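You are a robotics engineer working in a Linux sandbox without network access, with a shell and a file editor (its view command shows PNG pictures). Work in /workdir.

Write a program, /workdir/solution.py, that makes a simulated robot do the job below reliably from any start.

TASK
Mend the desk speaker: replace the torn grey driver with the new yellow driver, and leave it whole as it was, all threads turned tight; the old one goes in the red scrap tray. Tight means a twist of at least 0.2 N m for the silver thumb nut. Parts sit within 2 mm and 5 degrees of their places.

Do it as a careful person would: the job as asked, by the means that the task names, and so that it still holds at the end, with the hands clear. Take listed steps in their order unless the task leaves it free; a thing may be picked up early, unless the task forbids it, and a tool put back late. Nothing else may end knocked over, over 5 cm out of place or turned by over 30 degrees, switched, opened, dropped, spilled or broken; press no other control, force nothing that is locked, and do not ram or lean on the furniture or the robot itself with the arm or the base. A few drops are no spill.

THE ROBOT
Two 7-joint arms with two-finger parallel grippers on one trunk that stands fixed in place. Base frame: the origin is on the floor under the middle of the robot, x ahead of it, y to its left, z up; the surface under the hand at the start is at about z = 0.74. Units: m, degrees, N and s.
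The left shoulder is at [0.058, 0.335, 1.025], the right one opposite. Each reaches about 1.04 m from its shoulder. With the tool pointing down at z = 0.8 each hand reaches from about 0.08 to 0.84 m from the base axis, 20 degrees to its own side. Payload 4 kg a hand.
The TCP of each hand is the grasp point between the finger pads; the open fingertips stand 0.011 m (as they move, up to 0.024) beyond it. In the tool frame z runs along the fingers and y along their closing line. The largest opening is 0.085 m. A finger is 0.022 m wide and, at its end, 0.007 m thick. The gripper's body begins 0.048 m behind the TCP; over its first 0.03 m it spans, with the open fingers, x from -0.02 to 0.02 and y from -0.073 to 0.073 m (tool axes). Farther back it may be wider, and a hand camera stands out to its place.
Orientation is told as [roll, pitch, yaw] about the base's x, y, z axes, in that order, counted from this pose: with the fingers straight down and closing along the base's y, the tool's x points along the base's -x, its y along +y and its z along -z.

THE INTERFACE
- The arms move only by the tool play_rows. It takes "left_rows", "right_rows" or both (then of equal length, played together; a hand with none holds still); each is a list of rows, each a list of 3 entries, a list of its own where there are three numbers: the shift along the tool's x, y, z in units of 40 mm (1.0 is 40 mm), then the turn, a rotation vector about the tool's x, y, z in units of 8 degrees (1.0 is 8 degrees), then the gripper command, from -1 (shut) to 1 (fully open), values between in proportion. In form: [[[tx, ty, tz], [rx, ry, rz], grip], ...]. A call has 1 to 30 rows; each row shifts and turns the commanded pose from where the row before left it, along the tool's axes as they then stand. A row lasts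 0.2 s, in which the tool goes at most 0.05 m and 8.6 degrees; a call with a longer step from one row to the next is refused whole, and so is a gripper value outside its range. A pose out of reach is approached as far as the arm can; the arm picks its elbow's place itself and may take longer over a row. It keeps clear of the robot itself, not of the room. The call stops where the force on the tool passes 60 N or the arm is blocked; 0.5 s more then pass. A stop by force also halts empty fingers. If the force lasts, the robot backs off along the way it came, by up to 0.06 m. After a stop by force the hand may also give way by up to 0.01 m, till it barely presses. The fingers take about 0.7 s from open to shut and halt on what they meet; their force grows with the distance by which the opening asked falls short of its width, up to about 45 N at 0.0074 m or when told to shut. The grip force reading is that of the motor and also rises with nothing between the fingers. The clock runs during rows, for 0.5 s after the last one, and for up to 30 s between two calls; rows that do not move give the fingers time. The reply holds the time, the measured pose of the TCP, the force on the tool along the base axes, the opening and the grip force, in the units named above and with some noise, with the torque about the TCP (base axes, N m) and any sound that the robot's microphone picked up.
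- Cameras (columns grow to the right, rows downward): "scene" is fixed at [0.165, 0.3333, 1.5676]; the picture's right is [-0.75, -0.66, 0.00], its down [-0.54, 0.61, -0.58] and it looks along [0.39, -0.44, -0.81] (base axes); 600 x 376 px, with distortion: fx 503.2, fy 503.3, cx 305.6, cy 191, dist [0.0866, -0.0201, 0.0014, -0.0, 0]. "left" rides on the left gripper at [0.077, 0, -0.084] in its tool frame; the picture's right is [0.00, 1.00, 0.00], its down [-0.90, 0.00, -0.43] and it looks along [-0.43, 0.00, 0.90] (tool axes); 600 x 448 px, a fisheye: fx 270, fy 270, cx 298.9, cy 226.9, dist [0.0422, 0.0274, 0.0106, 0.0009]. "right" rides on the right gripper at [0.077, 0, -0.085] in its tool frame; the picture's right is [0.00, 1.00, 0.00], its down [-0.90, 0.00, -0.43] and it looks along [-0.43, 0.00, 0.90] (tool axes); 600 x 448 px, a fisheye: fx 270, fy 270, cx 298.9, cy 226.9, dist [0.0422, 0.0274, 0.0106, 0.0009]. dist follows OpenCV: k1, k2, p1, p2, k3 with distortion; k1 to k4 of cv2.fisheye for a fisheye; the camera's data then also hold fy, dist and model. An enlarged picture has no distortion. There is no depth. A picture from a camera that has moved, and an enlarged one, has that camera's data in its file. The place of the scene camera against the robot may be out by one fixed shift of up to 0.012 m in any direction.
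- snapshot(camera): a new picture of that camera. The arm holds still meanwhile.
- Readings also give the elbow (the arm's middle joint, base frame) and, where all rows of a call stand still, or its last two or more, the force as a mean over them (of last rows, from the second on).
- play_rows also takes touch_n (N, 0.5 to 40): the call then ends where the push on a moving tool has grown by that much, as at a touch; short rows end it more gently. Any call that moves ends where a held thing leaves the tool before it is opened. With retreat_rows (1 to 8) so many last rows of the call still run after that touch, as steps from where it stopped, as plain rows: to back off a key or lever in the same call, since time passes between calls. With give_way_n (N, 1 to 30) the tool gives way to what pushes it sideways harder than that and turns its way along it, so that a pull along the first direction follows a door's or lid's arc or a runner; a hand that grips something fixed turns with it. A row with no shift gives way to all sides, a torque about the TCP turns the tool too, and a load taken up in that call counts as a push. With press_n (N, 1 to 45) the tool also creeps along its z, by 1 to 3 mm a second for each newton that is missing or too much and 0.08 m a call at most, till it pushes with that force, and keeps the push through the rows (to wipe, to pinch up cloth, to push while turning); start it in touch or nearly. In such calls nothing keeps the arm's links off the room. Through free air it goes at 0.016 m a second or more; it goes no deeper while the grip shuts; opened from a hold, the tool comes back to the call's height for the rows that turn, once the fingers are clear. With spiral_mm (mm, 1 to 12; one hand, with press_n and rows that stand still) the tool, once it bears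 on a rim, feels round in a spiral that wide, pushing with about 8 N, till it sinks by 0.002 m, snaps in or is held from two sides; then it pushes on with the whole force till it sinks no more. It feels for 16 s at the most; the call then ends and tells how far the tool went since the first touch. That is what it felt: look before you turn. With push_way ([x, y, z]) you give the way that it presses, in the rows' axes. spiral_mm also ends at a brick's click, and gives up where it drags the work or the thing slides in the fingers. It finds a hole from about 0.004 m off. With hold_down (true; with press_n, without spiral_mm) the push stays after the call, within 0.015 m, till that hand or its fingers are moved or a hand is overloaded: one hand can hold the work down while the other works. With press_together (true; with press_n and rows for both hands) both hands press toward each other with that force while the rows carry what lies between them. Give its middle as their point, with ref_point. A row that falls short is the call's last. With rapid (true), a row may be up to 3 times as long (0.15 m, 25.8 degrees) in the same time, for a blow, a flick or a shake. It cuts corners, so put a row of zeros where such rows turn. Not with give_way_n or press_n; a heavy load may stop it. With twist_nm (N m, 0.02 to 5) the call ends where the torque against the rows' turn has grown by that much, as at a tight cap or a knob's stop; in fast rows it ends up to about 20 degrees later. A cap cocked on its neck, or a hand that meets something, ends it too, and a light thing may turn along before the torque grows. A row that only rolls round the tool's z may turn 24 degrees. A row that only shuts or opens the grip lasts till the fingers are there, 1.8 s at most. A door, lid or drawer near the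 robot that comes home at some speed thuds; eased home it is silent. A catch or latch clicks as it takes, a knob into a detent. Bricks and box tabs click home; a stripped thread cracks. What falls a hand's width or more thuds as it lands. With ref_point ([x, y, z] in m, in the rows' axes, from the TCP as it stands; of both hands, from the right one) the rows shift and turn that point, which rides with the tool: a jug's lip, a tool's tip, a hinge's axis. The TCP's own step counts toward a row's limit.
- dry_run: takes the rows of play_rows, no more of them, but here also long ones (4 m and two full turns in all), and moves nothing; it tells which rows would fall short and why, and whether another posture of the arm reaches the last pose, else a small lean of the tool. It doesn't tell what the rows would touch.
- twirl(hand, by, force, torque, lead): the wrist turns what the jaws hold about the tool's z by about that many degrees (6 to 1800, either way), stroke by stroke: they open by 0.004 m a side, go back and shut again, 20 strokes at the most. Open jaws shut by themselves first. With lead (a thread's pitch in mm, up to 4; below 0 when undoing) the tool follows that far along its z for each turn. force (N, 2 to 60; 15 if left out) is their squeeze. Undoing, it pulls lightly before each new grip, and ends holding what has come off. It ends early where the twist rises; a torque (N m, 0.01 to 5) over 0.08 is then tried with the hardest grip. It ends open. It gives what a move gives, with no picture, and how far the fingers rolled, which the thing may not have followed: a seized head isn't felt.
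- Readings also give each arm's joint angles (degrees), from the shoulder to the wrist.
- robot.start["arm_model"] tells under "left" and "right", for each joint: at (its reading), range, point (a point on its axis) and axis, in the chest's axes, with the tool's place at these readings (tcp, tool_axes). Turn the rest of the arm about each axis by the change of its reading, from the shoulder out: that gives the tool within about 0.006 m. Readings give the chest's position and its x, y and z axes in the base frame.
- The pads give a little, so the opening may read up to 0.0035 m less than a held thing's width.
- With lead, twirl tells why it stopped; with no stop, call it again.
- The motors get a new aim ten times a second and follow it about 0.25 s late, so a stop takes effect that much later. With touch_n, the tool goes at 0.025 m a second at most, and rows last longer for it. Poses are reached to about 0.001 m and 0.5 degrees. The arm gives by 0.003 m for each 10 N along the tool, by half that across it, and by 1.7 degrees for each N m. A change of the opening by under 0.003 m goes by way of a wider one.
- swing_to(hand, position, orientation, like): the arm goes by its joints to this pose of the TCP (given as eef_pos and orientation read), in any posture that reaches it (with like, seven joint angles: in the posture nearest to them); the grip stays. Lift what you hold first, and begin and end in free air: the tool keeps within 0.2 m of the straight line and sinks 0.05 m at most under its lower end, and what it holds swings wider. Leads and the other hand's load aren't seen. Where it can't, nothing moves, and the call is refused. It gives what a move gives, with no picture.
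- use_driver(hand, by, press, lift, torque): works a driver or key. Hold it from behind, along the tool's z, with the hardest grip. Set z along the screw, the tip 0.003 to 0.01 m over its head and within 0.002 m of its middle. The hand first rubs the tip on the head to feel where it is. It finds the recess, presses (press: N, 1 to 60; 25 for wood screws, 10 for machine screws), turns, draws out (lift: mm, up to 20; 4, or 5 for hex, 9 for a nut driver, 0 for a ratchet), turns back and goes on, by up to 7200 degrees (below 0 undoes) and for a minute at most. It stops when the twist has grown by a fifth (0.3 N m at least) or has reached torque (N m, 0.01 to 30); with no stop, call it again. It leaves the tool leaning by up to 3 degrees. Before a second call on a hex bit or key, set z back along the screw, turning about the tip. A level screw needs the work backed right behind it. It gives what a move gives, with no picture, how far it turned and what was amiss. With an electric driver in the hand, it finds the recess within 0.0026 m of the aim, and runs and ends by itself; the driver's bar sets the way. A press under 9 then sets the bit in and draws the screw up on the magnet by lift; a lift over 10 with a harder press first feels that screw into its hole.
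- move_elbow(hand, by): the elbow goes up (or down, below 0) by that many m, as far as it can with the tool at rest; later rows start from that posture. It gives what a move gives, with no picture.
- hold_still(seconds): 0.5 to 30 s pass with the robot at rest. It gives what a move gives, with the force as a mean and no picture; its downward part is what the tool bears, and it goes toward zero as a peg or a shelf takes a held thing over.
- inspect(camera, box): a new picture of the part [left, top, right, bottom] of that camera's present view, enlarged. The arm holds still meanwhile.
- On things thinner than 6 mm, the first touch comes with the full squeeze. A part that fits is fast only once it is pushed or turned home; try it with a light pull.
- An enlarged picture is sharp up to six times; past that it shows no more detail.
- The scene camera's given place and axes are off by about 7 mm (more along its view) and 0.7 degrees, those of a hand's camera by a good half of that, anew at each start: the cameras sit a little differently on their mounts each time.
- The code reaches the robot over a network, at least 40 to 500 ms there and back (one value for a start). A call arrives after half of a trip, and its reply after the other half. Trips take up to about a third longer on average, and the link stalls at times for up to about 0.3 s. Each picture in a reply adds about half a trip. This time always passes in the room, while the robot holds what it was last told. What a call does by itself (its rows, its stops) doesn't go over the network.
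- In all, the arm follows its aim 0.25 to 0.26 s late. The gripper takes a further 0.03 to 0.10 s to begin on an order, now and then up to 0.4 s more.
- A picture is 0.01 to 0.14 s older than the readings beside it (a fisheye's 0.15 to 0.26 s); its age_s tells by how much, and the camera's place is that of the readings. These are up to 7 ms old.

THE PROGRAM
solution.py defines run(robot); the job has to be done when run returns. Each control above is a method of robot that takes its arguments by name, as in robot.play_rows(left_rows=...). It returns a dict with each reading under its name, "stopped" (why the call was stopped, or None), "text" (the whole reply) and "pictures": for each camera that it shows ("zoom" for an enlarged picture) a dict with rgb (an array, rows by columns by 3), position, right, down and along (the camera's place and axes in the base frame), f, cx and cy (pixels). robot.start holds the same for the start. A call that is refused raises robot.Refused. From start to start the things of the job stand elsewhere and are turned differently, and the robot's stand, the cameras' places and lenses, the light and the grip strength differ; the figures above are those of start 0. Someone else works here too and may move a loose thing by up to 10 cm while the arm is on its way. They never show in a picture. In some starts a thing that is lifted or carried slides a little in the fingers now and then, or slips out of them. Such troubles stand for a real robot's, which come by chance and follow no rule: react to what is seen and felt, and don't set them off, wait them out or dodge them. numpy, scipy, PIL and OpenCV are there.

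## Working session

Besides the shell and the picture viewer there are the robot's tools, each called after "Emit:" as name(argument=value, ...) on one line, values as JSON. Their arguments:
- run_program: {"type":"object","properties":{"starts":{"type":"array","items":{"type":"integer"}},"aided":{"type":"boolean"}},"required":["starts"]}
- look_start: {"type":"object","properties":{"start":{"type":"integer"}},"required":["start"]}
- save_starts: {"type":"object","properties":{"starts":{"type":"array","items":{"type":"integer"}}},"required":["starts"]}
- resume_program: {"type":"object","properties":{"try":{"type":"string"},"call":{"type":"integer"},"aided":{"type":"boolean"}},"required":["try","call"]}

Start 0 reads:
time: 0.0
left_eef_pos: [0.4963, 0.2216, 1.0342]
left_orientation: [0.0, 0.0, 0.0]
left_ft_force: [-0.2, -0.3, -0.3]
left_wrist_torque: [0.0, -0.01, -0.02]
left_finger_gap: 0.0851
left_grasp_force: 0.1
left_joint angles: [-25.5, 35.8, -69.9, 82.5, 33.5, 84.6, 136.2]
left_elbow: [0.2747, 0.4434, 1.3692]
right_eef_pos: [0.4964, -0.2214, 1.0513]
right_orientation: [0.0, 0.0, 0.0]
right_ft_force: [0.2, 0.2, 0.2]
right_wrist_torque: [0.02, 0.01, 0.01]
right_finger_gap: 0.0852
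right_grasp_force: 0.1
right_joint angles: [-20.5, 29.2, -56.6, 80.2, 24.2, 83.3, 144.5]
right_elbow: [0.2445, -0.4094, 1.3978]
chest position: [0.0002, -0.0002, 1.0249]
chest axes: [[1.0, 0.0, 0.0], [0.0, 1.0, 0.0], [0.0, 0.0, 1.0]]
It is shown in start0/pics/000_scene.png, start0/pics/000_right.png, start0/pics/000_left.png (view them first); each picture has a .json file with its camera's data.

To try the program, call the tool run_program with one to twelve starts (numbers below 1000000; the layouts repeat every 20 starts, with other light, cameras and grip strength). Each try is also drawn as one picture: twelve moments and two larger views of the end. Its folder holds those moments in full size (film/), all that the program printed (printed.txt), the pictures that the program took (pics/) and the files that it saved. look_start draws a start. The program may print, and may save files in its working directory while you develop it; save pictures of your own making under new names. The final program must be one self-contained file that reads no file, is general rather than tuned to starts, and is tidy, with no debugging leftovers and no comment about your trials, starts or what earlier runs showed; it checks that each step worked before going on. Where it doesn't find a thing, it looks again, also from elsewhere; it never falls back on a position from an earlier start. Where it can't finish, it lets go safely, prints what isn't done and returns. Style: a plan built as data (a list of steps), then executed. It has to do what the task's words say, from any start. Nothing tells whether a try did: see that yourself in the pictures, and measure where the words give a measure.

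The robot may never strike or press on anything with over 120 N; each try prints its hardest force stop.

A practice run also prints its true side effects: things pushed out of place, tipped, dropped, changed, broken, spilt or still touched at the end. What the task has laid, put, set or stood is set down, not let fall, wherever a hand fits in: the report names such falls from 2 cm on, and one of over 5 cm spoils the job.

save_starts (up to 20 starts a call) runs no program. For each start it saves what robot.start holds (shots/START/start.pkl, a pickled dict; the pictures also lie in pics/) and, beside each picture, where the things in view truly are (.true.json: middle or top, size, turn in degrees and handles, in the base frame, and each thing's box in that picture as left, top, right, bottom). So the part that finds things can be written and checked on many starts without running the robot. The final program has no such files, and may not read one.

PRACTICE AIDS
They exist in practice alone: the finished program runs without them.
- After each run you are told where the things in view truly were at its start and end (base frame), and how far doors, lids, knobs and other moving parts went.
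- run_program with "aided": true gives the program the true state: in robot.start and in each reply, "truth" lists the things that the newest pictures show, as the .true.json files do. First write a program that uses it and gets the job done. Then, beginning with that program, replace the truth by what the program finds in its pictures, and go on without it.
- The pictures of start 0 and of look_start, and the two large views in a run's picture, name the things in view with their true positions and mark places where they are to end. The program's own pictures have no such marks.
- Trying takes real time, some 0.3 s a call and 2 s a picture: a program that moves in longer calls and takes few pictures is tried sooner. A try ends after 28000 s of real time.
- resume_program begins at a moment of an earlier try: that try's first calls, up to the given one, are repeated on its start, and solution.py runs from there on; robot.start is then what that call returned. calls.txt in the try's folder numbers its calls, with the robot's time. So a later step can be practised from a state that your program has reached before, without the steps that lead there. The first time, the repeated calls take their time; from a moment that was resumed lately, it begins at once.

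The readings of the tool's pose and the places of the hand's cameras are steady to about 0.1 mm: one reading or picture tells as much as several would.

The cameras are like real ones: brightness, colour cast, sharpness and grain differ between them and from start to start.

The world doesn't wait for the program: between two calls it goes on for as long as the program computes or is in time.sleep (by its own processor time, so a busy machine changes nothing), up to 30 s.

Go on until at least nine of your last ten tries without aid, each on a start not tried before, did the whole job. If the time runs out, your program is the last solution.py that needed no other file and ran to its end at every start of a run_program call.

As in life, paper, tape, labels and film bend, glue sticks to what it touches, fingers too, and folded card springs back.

```bash
cd /workdir; ls -laR . | head -50; cat start0/pics/*.json; nproc; python3 -V
```

```text
.:
total 16
drwxr-xr-x  4 agent agent 4096 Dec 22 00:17 .
drwxr-xr-x 22 root  root  4096 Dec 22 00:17 ..
drwxr-xr-x  2 agent agent 4096 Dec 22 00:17 pics
drwxr-xr-x  3 agent agent 4096 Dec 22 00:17 start0

./pics:
total 8
drwxr-xr-x 2 agent agent 4096 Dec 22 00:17 .
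drwxr-xr-x 4 agent agent 4096 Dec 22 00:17 ..

./start0:
total 12
drwxr-xr-x 3 agent agent 4096 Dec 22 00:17 .
drwxr-xr-x 4 agent agent 4096 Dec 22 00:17 ..
drwxr-xr-x 2 agent agent 4096 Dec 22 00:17 pics

./start0/pics:
total 1044
drwxr-xr-x 2 agent agent   4096 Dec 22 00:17 .
drwxr-xr-x 3 agent agent   4096 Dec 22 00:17 ..
-rw-r--r-- 1 agent agent    271 Jan  1  1970 000_left.json
-rw-r--r-- 1 agent agent 388314 Jan  1  1970 000_left.png
-rw-r--r-- 1 agent agent    268 Jan  1  1970 000_right.json
-rw-r--r-- 1 agent agent 342569 Jan  1  1970 000_right.png
-rw-r--r-- 1 agent agent    272 Jan  1  1970 000_scene.json
-rw-r--r-- 1 agent agent 313748 Jan  1  1970 000_scene.png
{"position": [0.4194, 0.2217, 1.1196], "right": [0.0001, 1.0, -0.0017], "down": [0.9018, 0.0007, 0.4323], "along": [0.4323, -0.0016, -0.9018], "f": 270.0, "cx": 298.9, "cy": 226.9, "fy": 270.0, "dist": [0.0422, 0.0274, 0.0106, 0.0009], "model": "fisheye", "age_s": 0.193}{"position": [0.4205, -0.222, 1.1366], "right": [0.0005, 1.0, -0.0011], "down": [0.9018, 0.0, 0.4323], "along": [0.4323, -0.0013, -0.9018], "f": 270.0, "cx": 298.9, "cy": 226.9, "fy": 270.0, "dist": [0.0422, 0.0274, 0.0106, 0.0009], "model": "fisheye", "age_s": 0.198}{"position": [0.165, 0.3333, 1.5676], "right": [-0.7517, -0.6595, 0.0], "down": [-0.5353, 0.6102, -0.584], "along": [0.3851, -0.439, -0.8117], "f": 503.2, "cx": 305.6, "cy": 191.0, "fy": 503.3, "dist": [0.0866, -0.0201, 0.0014, -0.0, 0], "model": "radial", "age_s": 0.054}2
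Python 3.13.15
```

View /workdir/start0/pics/000_scene.png

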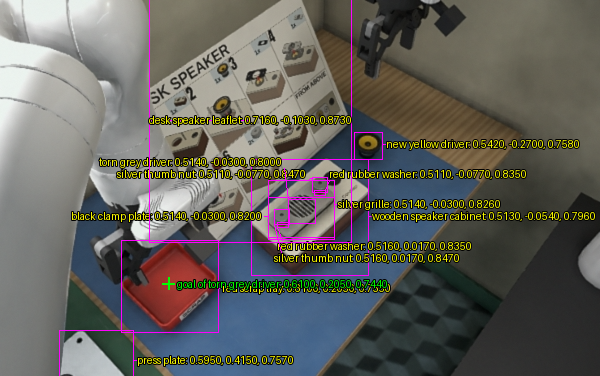

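View /workdir/start0/pics/000_right.png

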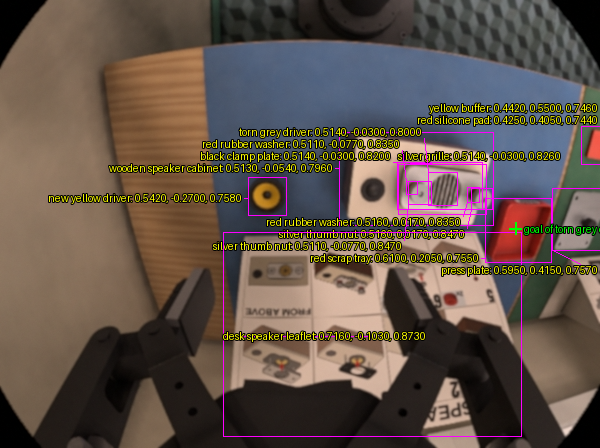

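View /workdir/start0/pics/000_left.png

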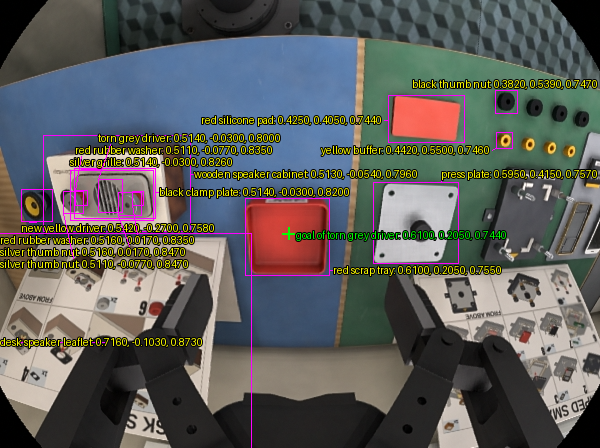

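Emit:
save_starts(starts=[0,1,2,3,4,5,6,7,8,9,10,11,12,13,14,15,16,17,18,19])

```text
shots/0: start.pkl, pics/000_scene.true.json, pics/000_right.true.json, pics/000_left.true.json
shots/1: start.pkl, pics/000_scene.true.json, pics/000_right.true.json, pics/000_left.true.json
shots/2: start.pkl, pics/000_scene.true.json, pics/000_right.true.json, pics/000_left.true.json
shots/3: start.pkl, pics/000_scene.true.json, pics/000_right.true.json, pics/000_left.true.json
shots/4: start.pkl, pics/000_scene.true.json, pics/000_right.true.json, pics/000_left.true.json
shots/5: start.pkl, pics/000_scene.true.json, pics/000_right.true.json, pics/000_left.true.json
shots/6: start.pkl, pics/000_scene.true.json, pics/000_right.true.json, pics/000_left.true.json
shots/7: start.pkl, pics/000_scene.true.json, pics/000_right.true.json, pics/000_left.true.json
shots/8: start.pkl, pics/000_scene.true.json, pics/000_right.true.json, pics/000_left.true.json
shots/9: start.pkl, pics/000_scene.true.json, pics/000_right.true.json, pics/000_left.true.json
shots/10: start.pkl, pics/000_scene.true.json, pics/000_right.true.json, pics/000_left.true.json
shots/11: start.pkl, pics/000_scene.true.json, pics/000_right.true.json, pics/000_left.true.json
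shots/12: start.pkl, pics/000_scene.true.json, pics/000_right.true.json, pics/000_left.true.json
shots/13: start.pkl, pics/000_scene.true.json, pics/000_right.true.json, pics/000_left.true.json
shots/14: start.pkl, pics/000_scene.true.json, pics/000_right.true.json, pics/000_left.true.json
shots/15: start.pkl, pics/000_scene.true.json, pics/000_right.true.json, pics/000_left.true.json
shots/16: start.pkl, pics/000_scene.true.json, pics/000_right.true.json, pics/000_left.true.json
shots/17: start.pkl, pics/000_scene.true.json, pics/000_right.true.json, pics/000_left.true.json
shots/18: start.pkl, pics/000_scene.true.json, pics/000_right.true.json, pics/000_left.true.json
shots/19: start.pkl, pics/000_scene.true.json, pics/000_right.true.json, pics/000_left.true.json
```

```bash
cd /workdir; ls shots/0/pics; cat shots/0/pics/000_scene.true.json; echo; cat shots/0/pics/000_left.true.json; python3 -c "
import pickle
d=pickle.load(open('shots/0/start.pkl','rb'))
for k,v in d.items():
    if k=='pictures':
        for c,p in v.items(): print(c,{a:(b.shape if a=='rgb' else b) for a,b in p.items()})
    else: print(k,v)
"
```

```text
000_left.json
000_left.png
000_left.true.json
000_right.json
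000_right.png
000_right.true.json
000_scene.json
000_scene.png
000_scene.true.json
{"time_s": 0.0, "things": [{"name": "wooden speaker cabinet", "centre": [0.513, -0.054, 0.796], "size": [0.2, 0.11, 0.112], "yaw": -93.0, "tilt": 0, "foot_top_z": [0.74, 0.852], "box": [251, 159, 368, 275]}, {"name": "new yellow driver", "centre": [0.542, -0.27, 0.758], "size": [0.056, 0.056, 0.036], "yaw": -107.0, "tilt": 0, "foot_top_z": [0.74, 0.776], "box": [354, 132, 382, 159]}, {"name": "black clamp plate", "centre": [0.514, -0.03, 0.82], "size": [0.122, 0.06, 0.004], "yaw": -93.0, "tilt": 0, "foot_top_z": [0.818, 0.822], "box": [268, 197, 334, 239]}, {"name": "silver grille", "centre": [0.514, -0.03, 0.826], "size": [0.122, 0.057, 0.009], "yaw": -93.0, "tilt": 0, "foot_top_z": [0.822, 0.831], "box": [268, 180, 334, 237]}, {"name": "red rubber washer", "centre": [0.516, 0.017, 0.835], "size": [0.02, 0.02, 0.009], "yaw": -93.0, "tilt": 0, "foot_top_z": [0.831, 0.84], "box": [277, 222, 288, 227]}, {"name": "red rubber washer", "centre": [0.511, -0.077, 0.835], "size": [0.02, 0.02, 0.009], "yaw": -93.0, "tilt": 0, "foot_top_z": [0.831, 0.84], "box": [314, 190, 325, 195]}, {"name": "silver thumb nut", "centre": [0.516, 0.017, 0.847], "size": [0.026, 0.026, 0.014], "yaw": -93.0, "tilt": 0, "foot_top_z": [0.84, 0.854], "box": [274, 209, 289, 224]}, {"name": "silver thumb nut", "centre": [0.511, -0.077, 0.847], "size": [0.026, 0.026, 0.014], "yaw": -93.0, "tilt": 0, "foot_top_z": [0.84, 0.854], "box": [312, 177, 327, 192]}, {"name": "torn grey driver", "centre": [0.514, -0.03, 0.8], "size": [0.056, 0.056, 0.036], "yaw": -93.0, "tilt": 0, "foot_top_z": [0.782, 0.818], "box": [288, 199, 315, 223]}, {"name": "scrap", "top": [0.61, 0.205, 0.744], "size": [0.114, 0.114], "yaw": -90.0}, {"name":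 "red scrap tray", "centre": [0.61, 0.205, 0.755], "size": [0.12, 0.12, 0.03], "yaw": -90.0, "tilt": 0, "foot_top_z": [0.74, 0.77], "box": [121, 240, 218, 332]}, {"name": "desk speaker leaflet", "centre": [0.716, -0.103, 0.873], "size": [0.42, 0.193, 0.265], "yaw": -89.0, "tilt": 0, "foot_top_z": [0.74, 1.005], "box": [149, -3, 351, 242]}, {"name": "red silicone pad", "centre": [0.425, 0.405, 0.744], "size": [0.056, 0.104, 0.008], "yaw": 0.0, "tilt": 0, "foot_top_z": [0.74, 0.748]}, {"name": "press plate", "centre": [0.595, 0.415, 0.757], "size": [0.13, 0.14, 0.034], "yaw": -90.0, "tilt": 0, "foot_top_z": [0.74, 0.774], "box": [59, 330, 133, 388]}, {"name": "yellow buffer", "centre": [0.442, 0.55, 0.746], "size": [0.02, 0.02, 0.012], "yaw": -90.0, "tilt": 0, "foot_top_z": [0.74, 0.752]}, {"name": "black thumb nut", "centre": [0.382, 0.539, 0.747], "size": [0.028, 0.028, 0.014], "yaw": -90.0, "tilt": 0, "foot_top_z": [0.74, 0.754]}]}
{"time_s": 0.0, "things": [{"name": "wooden speaker cabinet", "centre": [0.513, -0.054, 0.796], "size": [0.2, 0.11, 0.112], "yaw": -93.0, "tilt": 0, "foot_top_z": [0.74, 0.852], "box": [43, 135, 190, 231]}, {"name": "new yellow driver", "centre": [0.542, -0.27, 0.758], "size": [0.056, 0.056, 0.036], "yaw": -107.0, "tilt": 0, "foot_top_z": [0.74, 0.776], "box": [21, 189, 52, 221]}, {"name": "black clamp plate", "centre": [0.514, -0.03, 0.82], "size": [0.122, 0.06, 0.004], "yaw": -93.0, "tilt": 0, "foot_top_z": [0.818, 0.822], "box": [74, 168, 155, 218]}, {"name": "silver grille", "centre": [0.514, -0.03, 0.826], "size": [0.122, 0.057, 0.009], "yaw": -93.0, "tilt": 0, "foot_top_z": [0.822, 0.831], "box": [70, 170, 153, 220]}, {"name": "red rubber washer", "centre": [0.516, 0.017, 0.835], "size": [0.02, 0.02, 0.009], "yaw": -93.0, "tilt": 0, "foot_top_z":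 [0.831, 0.84], "box": [132, 191, 143, 205]}, {"name": "red rubber washer", "centre": [0.511, -0.077, 0.835], "size": [0.02, 0.02, 0.009], "yaw": -93.0, "tilt": 0, "foot_top_z": [0.831, 0.84], "box": [75, 190, 87, 205]}, {"name": "silver thumb nut", "centre": [0.516, 0.017, 0.847], "size": [0.026, 0.026, 0.014], "yaw": -93.0, "tilt": 0, "foot_top_z": [0.84, 0.854], "box": [118, 192, 141, 215]}, {"name": "silver thumb nut", "centre": [0.511, -0.077, 0.847], "size": [0.026, 0.026, 0.014], "yaw": -93.0, "tilt": 0, "foot_top_z": [0.84, 0.854], "box": [63, 191, 83, 213]}, {"name": "torn grey driver", "centre": [0.514, -0.03, 0.8], "size": [0.056, 0.056, 0.036], "yaw": -93.0, "tilt": 0, "foot_top_z": [0.782, 0.818], "box": [98, 179, 122, 212]}, {"name": "scrap", "top": [0.61, 0.205, 0.744], "size": [0.114, 0.114], "yaw": -90.0}, {"name": "red scrap tray", "centre": [0.61, 0.205, 0.755], "size": [0.12, 0.12, 0.03], "yaw": -90.0, "tilt": 0, "foot_top_z": [0.74, 0.77], "box": [245, 198, 329, 275]}, {"name": "desk speaker leaflet", "centre": [0.716, -0.103, 0.873], "size": [0.42, 0.193, 0.265], "yaw": -89.0, "tilt": 0, "foot_top_z": [0.74, 1.005], "box": [-40, 233, 251, 453]}, {"name": "red silicone pad", "centre": [0.425, 0.405, 0.744], "size": [0.056, 0.104, 0.008], "yaw": 0.0, "tilt": 0, "foot_top_z": [0.74, 0.748], "box": [388, 95, 464, 142]}, {"name": "press plate", "centre": [0.595, 0.415, 0.757], "size": [0.13, 0.14, 0.034], "yaw": -90.0, "tilt": 0, "foot_top_z": [0.74, 0.774], "box": [373, 182, 458, 263]}, {"name": "yellow buffer", "centre": [0.442, 0.55, 0.746], "size": [0.02, 0.02, 0.012], "yaw": -90.0, "tilt": 0, "foot_top_z": [0.74, 0.752], "box": [496, 132, 512, 148]}, {"name": "black thumb nut", "centre": [0.382, 0.539, 0.747], "size": [0.028, 0.028, 0.014], "yaw": -90.0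, "tilt": 0, "foot_top_z": [0.74, 0.754], "box": [495, 90, 517, 113]}]}stopped None
text time: 0.0
left_eef_pos: [0.4963, 0.2216, 1.0342]
left_orientation: [0.0, 0.0, 0.0]
left_ft_force: [-0.2, -0.3, -0.3]
left_wrist_torque: [0.0, -0.01, -0.02]
left_finger_gap: 0.0851
left_grasp_force: 0.1
left_joint angles: [-25.5, 35.8, -69.9, 82.5, 33.5, 84.6, 136.2]
left_elbow: [0.2747, 0.4434, 1.3692]
right_eef_pos: [0.4964, -0.2214, 1.0513]
right_orientation: [0.0, 0.0, 0.0]
right_ft_force: [0.2, 0.2, 0.2]
right_wrist_torque: [0.02, 0.01, 0.01]
right_finger_gap: 0.0852
right_grasp_force: 0.1
right_joint angles: [-20.5, 29.2, -56.6, 80.2, 24.2, 83.3, 144.5]
right_elbow: [0.2445, -0.4094, 1.3978]
chest position: [0.0002, -0.0002, 1.0249]
chest axes: [[1.0, 0.0, 0.0], [0.0, 1.0, 0.0], [0.0, 0.0, 1.0]]
time 0.0
left_eef_pos [0.4963, 0.2216, 1.0342]
left_orientation [0.0, 0.0, 0.0]
left_ft_force [-0.2, -0.3, -0.3]
left_wrist_torque [0.0, -0.01, -0.02]
left_finger_gap 0.0851
left_grasp_force 0.1
left_joint angles [-25.5, 35.8, -69.9, 82.5, 33.5, 84.6, 136.2]
left_elbow [0.2747, 0.4434, 1.3692]
right_eef_pos [0.4964, -0.2214, 1.0513]
right_orientation [0.0, 0.0, 0.0]
right_ft_force [0.2, 0.2, 0.2]
right_wrist_torque [0.02, 0.01, 0.01]
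right_finger_gap 0.0852
right_grasp_force 0.1
right_joint angles [-20.5, 29.2, -56.6, 80.2, 24.2, 83.3, 144.5]
right_elbow [0.2445, -0.4094, 1.3978]
chest position [0.0002, -0.0002, 1.0249]
chest axes [[1.0, 0.0, 0.0], [0.0, 1.0, 0.0], [0.0, 0.0, 1.0]]
scene {'position': array([0.165 , 0.3333, 1.5676]), 'right': array([-0.7517, -0.6595,  0.    ]), 'down': array([-0.5353,  0.6102, -0.584 ]), 'along': array([ 0.3851, -0.439 , -0.8117]), 'f': 503.2, 'cx': 305.6, 'cy': 191.0, 'fy': 503.3, 'dist': array([ 0.0866, -0.0201,  0.0014, -0.    ,  0.    ]), 'model': 'radial', 'age_s': 0.054, 'rgb': (376, 600, 3)}
right {'position': array([ 0.4205, -0.222 ,  1.1366]), 'right': array([ 5.0e-04,  1.0e+00, -1.1e-03]), 'down': array([0.9018, 0.    , 0.4323]), 'along': array([ 0.4323, -0.0013, -0.9018]), 'f': 270.0, 'cx': 298.9, 'cy': 226.9, 'fy': 270.0, 'dist': array([0.0422, 0.0274, 0.0106, 0.0009]), 'model': 'fisheye', 'age_s': 0.198, 'rgb': (448, 600, 3)}
left {'position': array([0.4194, 0.2217, 1.1196]), 'right': array([ 1.0e-04,  1.0e+00, -1.7e-03]), 'down': array([9.018e-01, 7.000e-04, 4.323e-01]), 'along': array([ 0.4323, -0.0016, -0.9018]), 'f': 270.0, 'cx': 298.9, 'cy': 226.9, 'fy': 270.0, 'dist': array([0.0422, 0.0274, 0.0106, 0.0009]), 'model': 'fisheye', 'age_s': 0.193, 'rgb': (448, 600, 3)}
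arm_model {'left': {'at': [-25.48, 35.84, -69.9, 82.51, 33.54, 84.6, 136.2], 'range': [[-175.0, 175.0], [-126.0, 126.0], [-175.0, 175.0], [2.0, 145.0], [-175.0, 175.0], [-117.0, 117.0], [-175.0, 175.0]], 'point': [[0.06, 0.33, -0.1284], [0.0577, 0.3349, 0.0], [0.1661, 0.3936, 0.1706], [0.2739, 0.4425, 0.3446], [0.4203, 0.2949, 0.3286], [0.4963, 0.2218, 0.3187], [0.4963, 0.2216, 0.1512]], 'axis': [[0.0, 0.0, -1.0], [-0.4302, 0.9027, 0.0], [0.5285, 0.2519, 0.8107], [0.5394, 0.6377, -0.5498], [0.7188, -0.6888, -0.0937], [0.6919, 0.722, 0.0003], [0.0005, -0.0001, -1.0]], 'slides': [False, False, False, False, False, False, False], 'tcp': [0.4963, 0.2216, 0.0092], 'tool_axes': [[-1.0, -0.0004, -0.0005], [-0.0004, 1.0, -0.0001], [0.0005, -0.0001, -1.0]]}, 'right': {'at': [-20.48, 29.21, -56.61, 80.21, 24.22, 83.29, 144.53], 'range': [[-175.0, 175.0], [-126.0, 126.0], [-175.0, 175.0], [2.0, 145.0], [-175.0, 175.0], [-117.0, 117.0], [-175.0, 175.0]], 'point': [[0.06, -0.33, -0.1284], [0.0581, -0.335, 0.0], [0.1521, -0.3769, 0.1836], [0.2451, -0.4079, 0.3699], [0.4106, -0.283, 0.3482], [0.4962, -0.2218, 0.3359], [0.4962, -0.2216, 0.1685]], 'axis': [[0.0, 0.0, 1.0], [0.3499, 0.9368, 0.0], [-0.4572, 0.1707, -0.8728], [-0.4901, 0.7706, 0.4074], [-0.8091, -0.5761, 0.1162], [-0.58, 0.8146, -0.0001], [-0.0005, -0.0003, 1.0]], 'slides': [False, False, False, False, False, False, False], 'tcp': [0.4963, -0.2215, 0.0264], 'tool_axes': [[-1.0, 0.0003, -0.0005], [0.0003, 1.0, 0.0003], [0.0005, 0.0003, -1.0]]}}
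```

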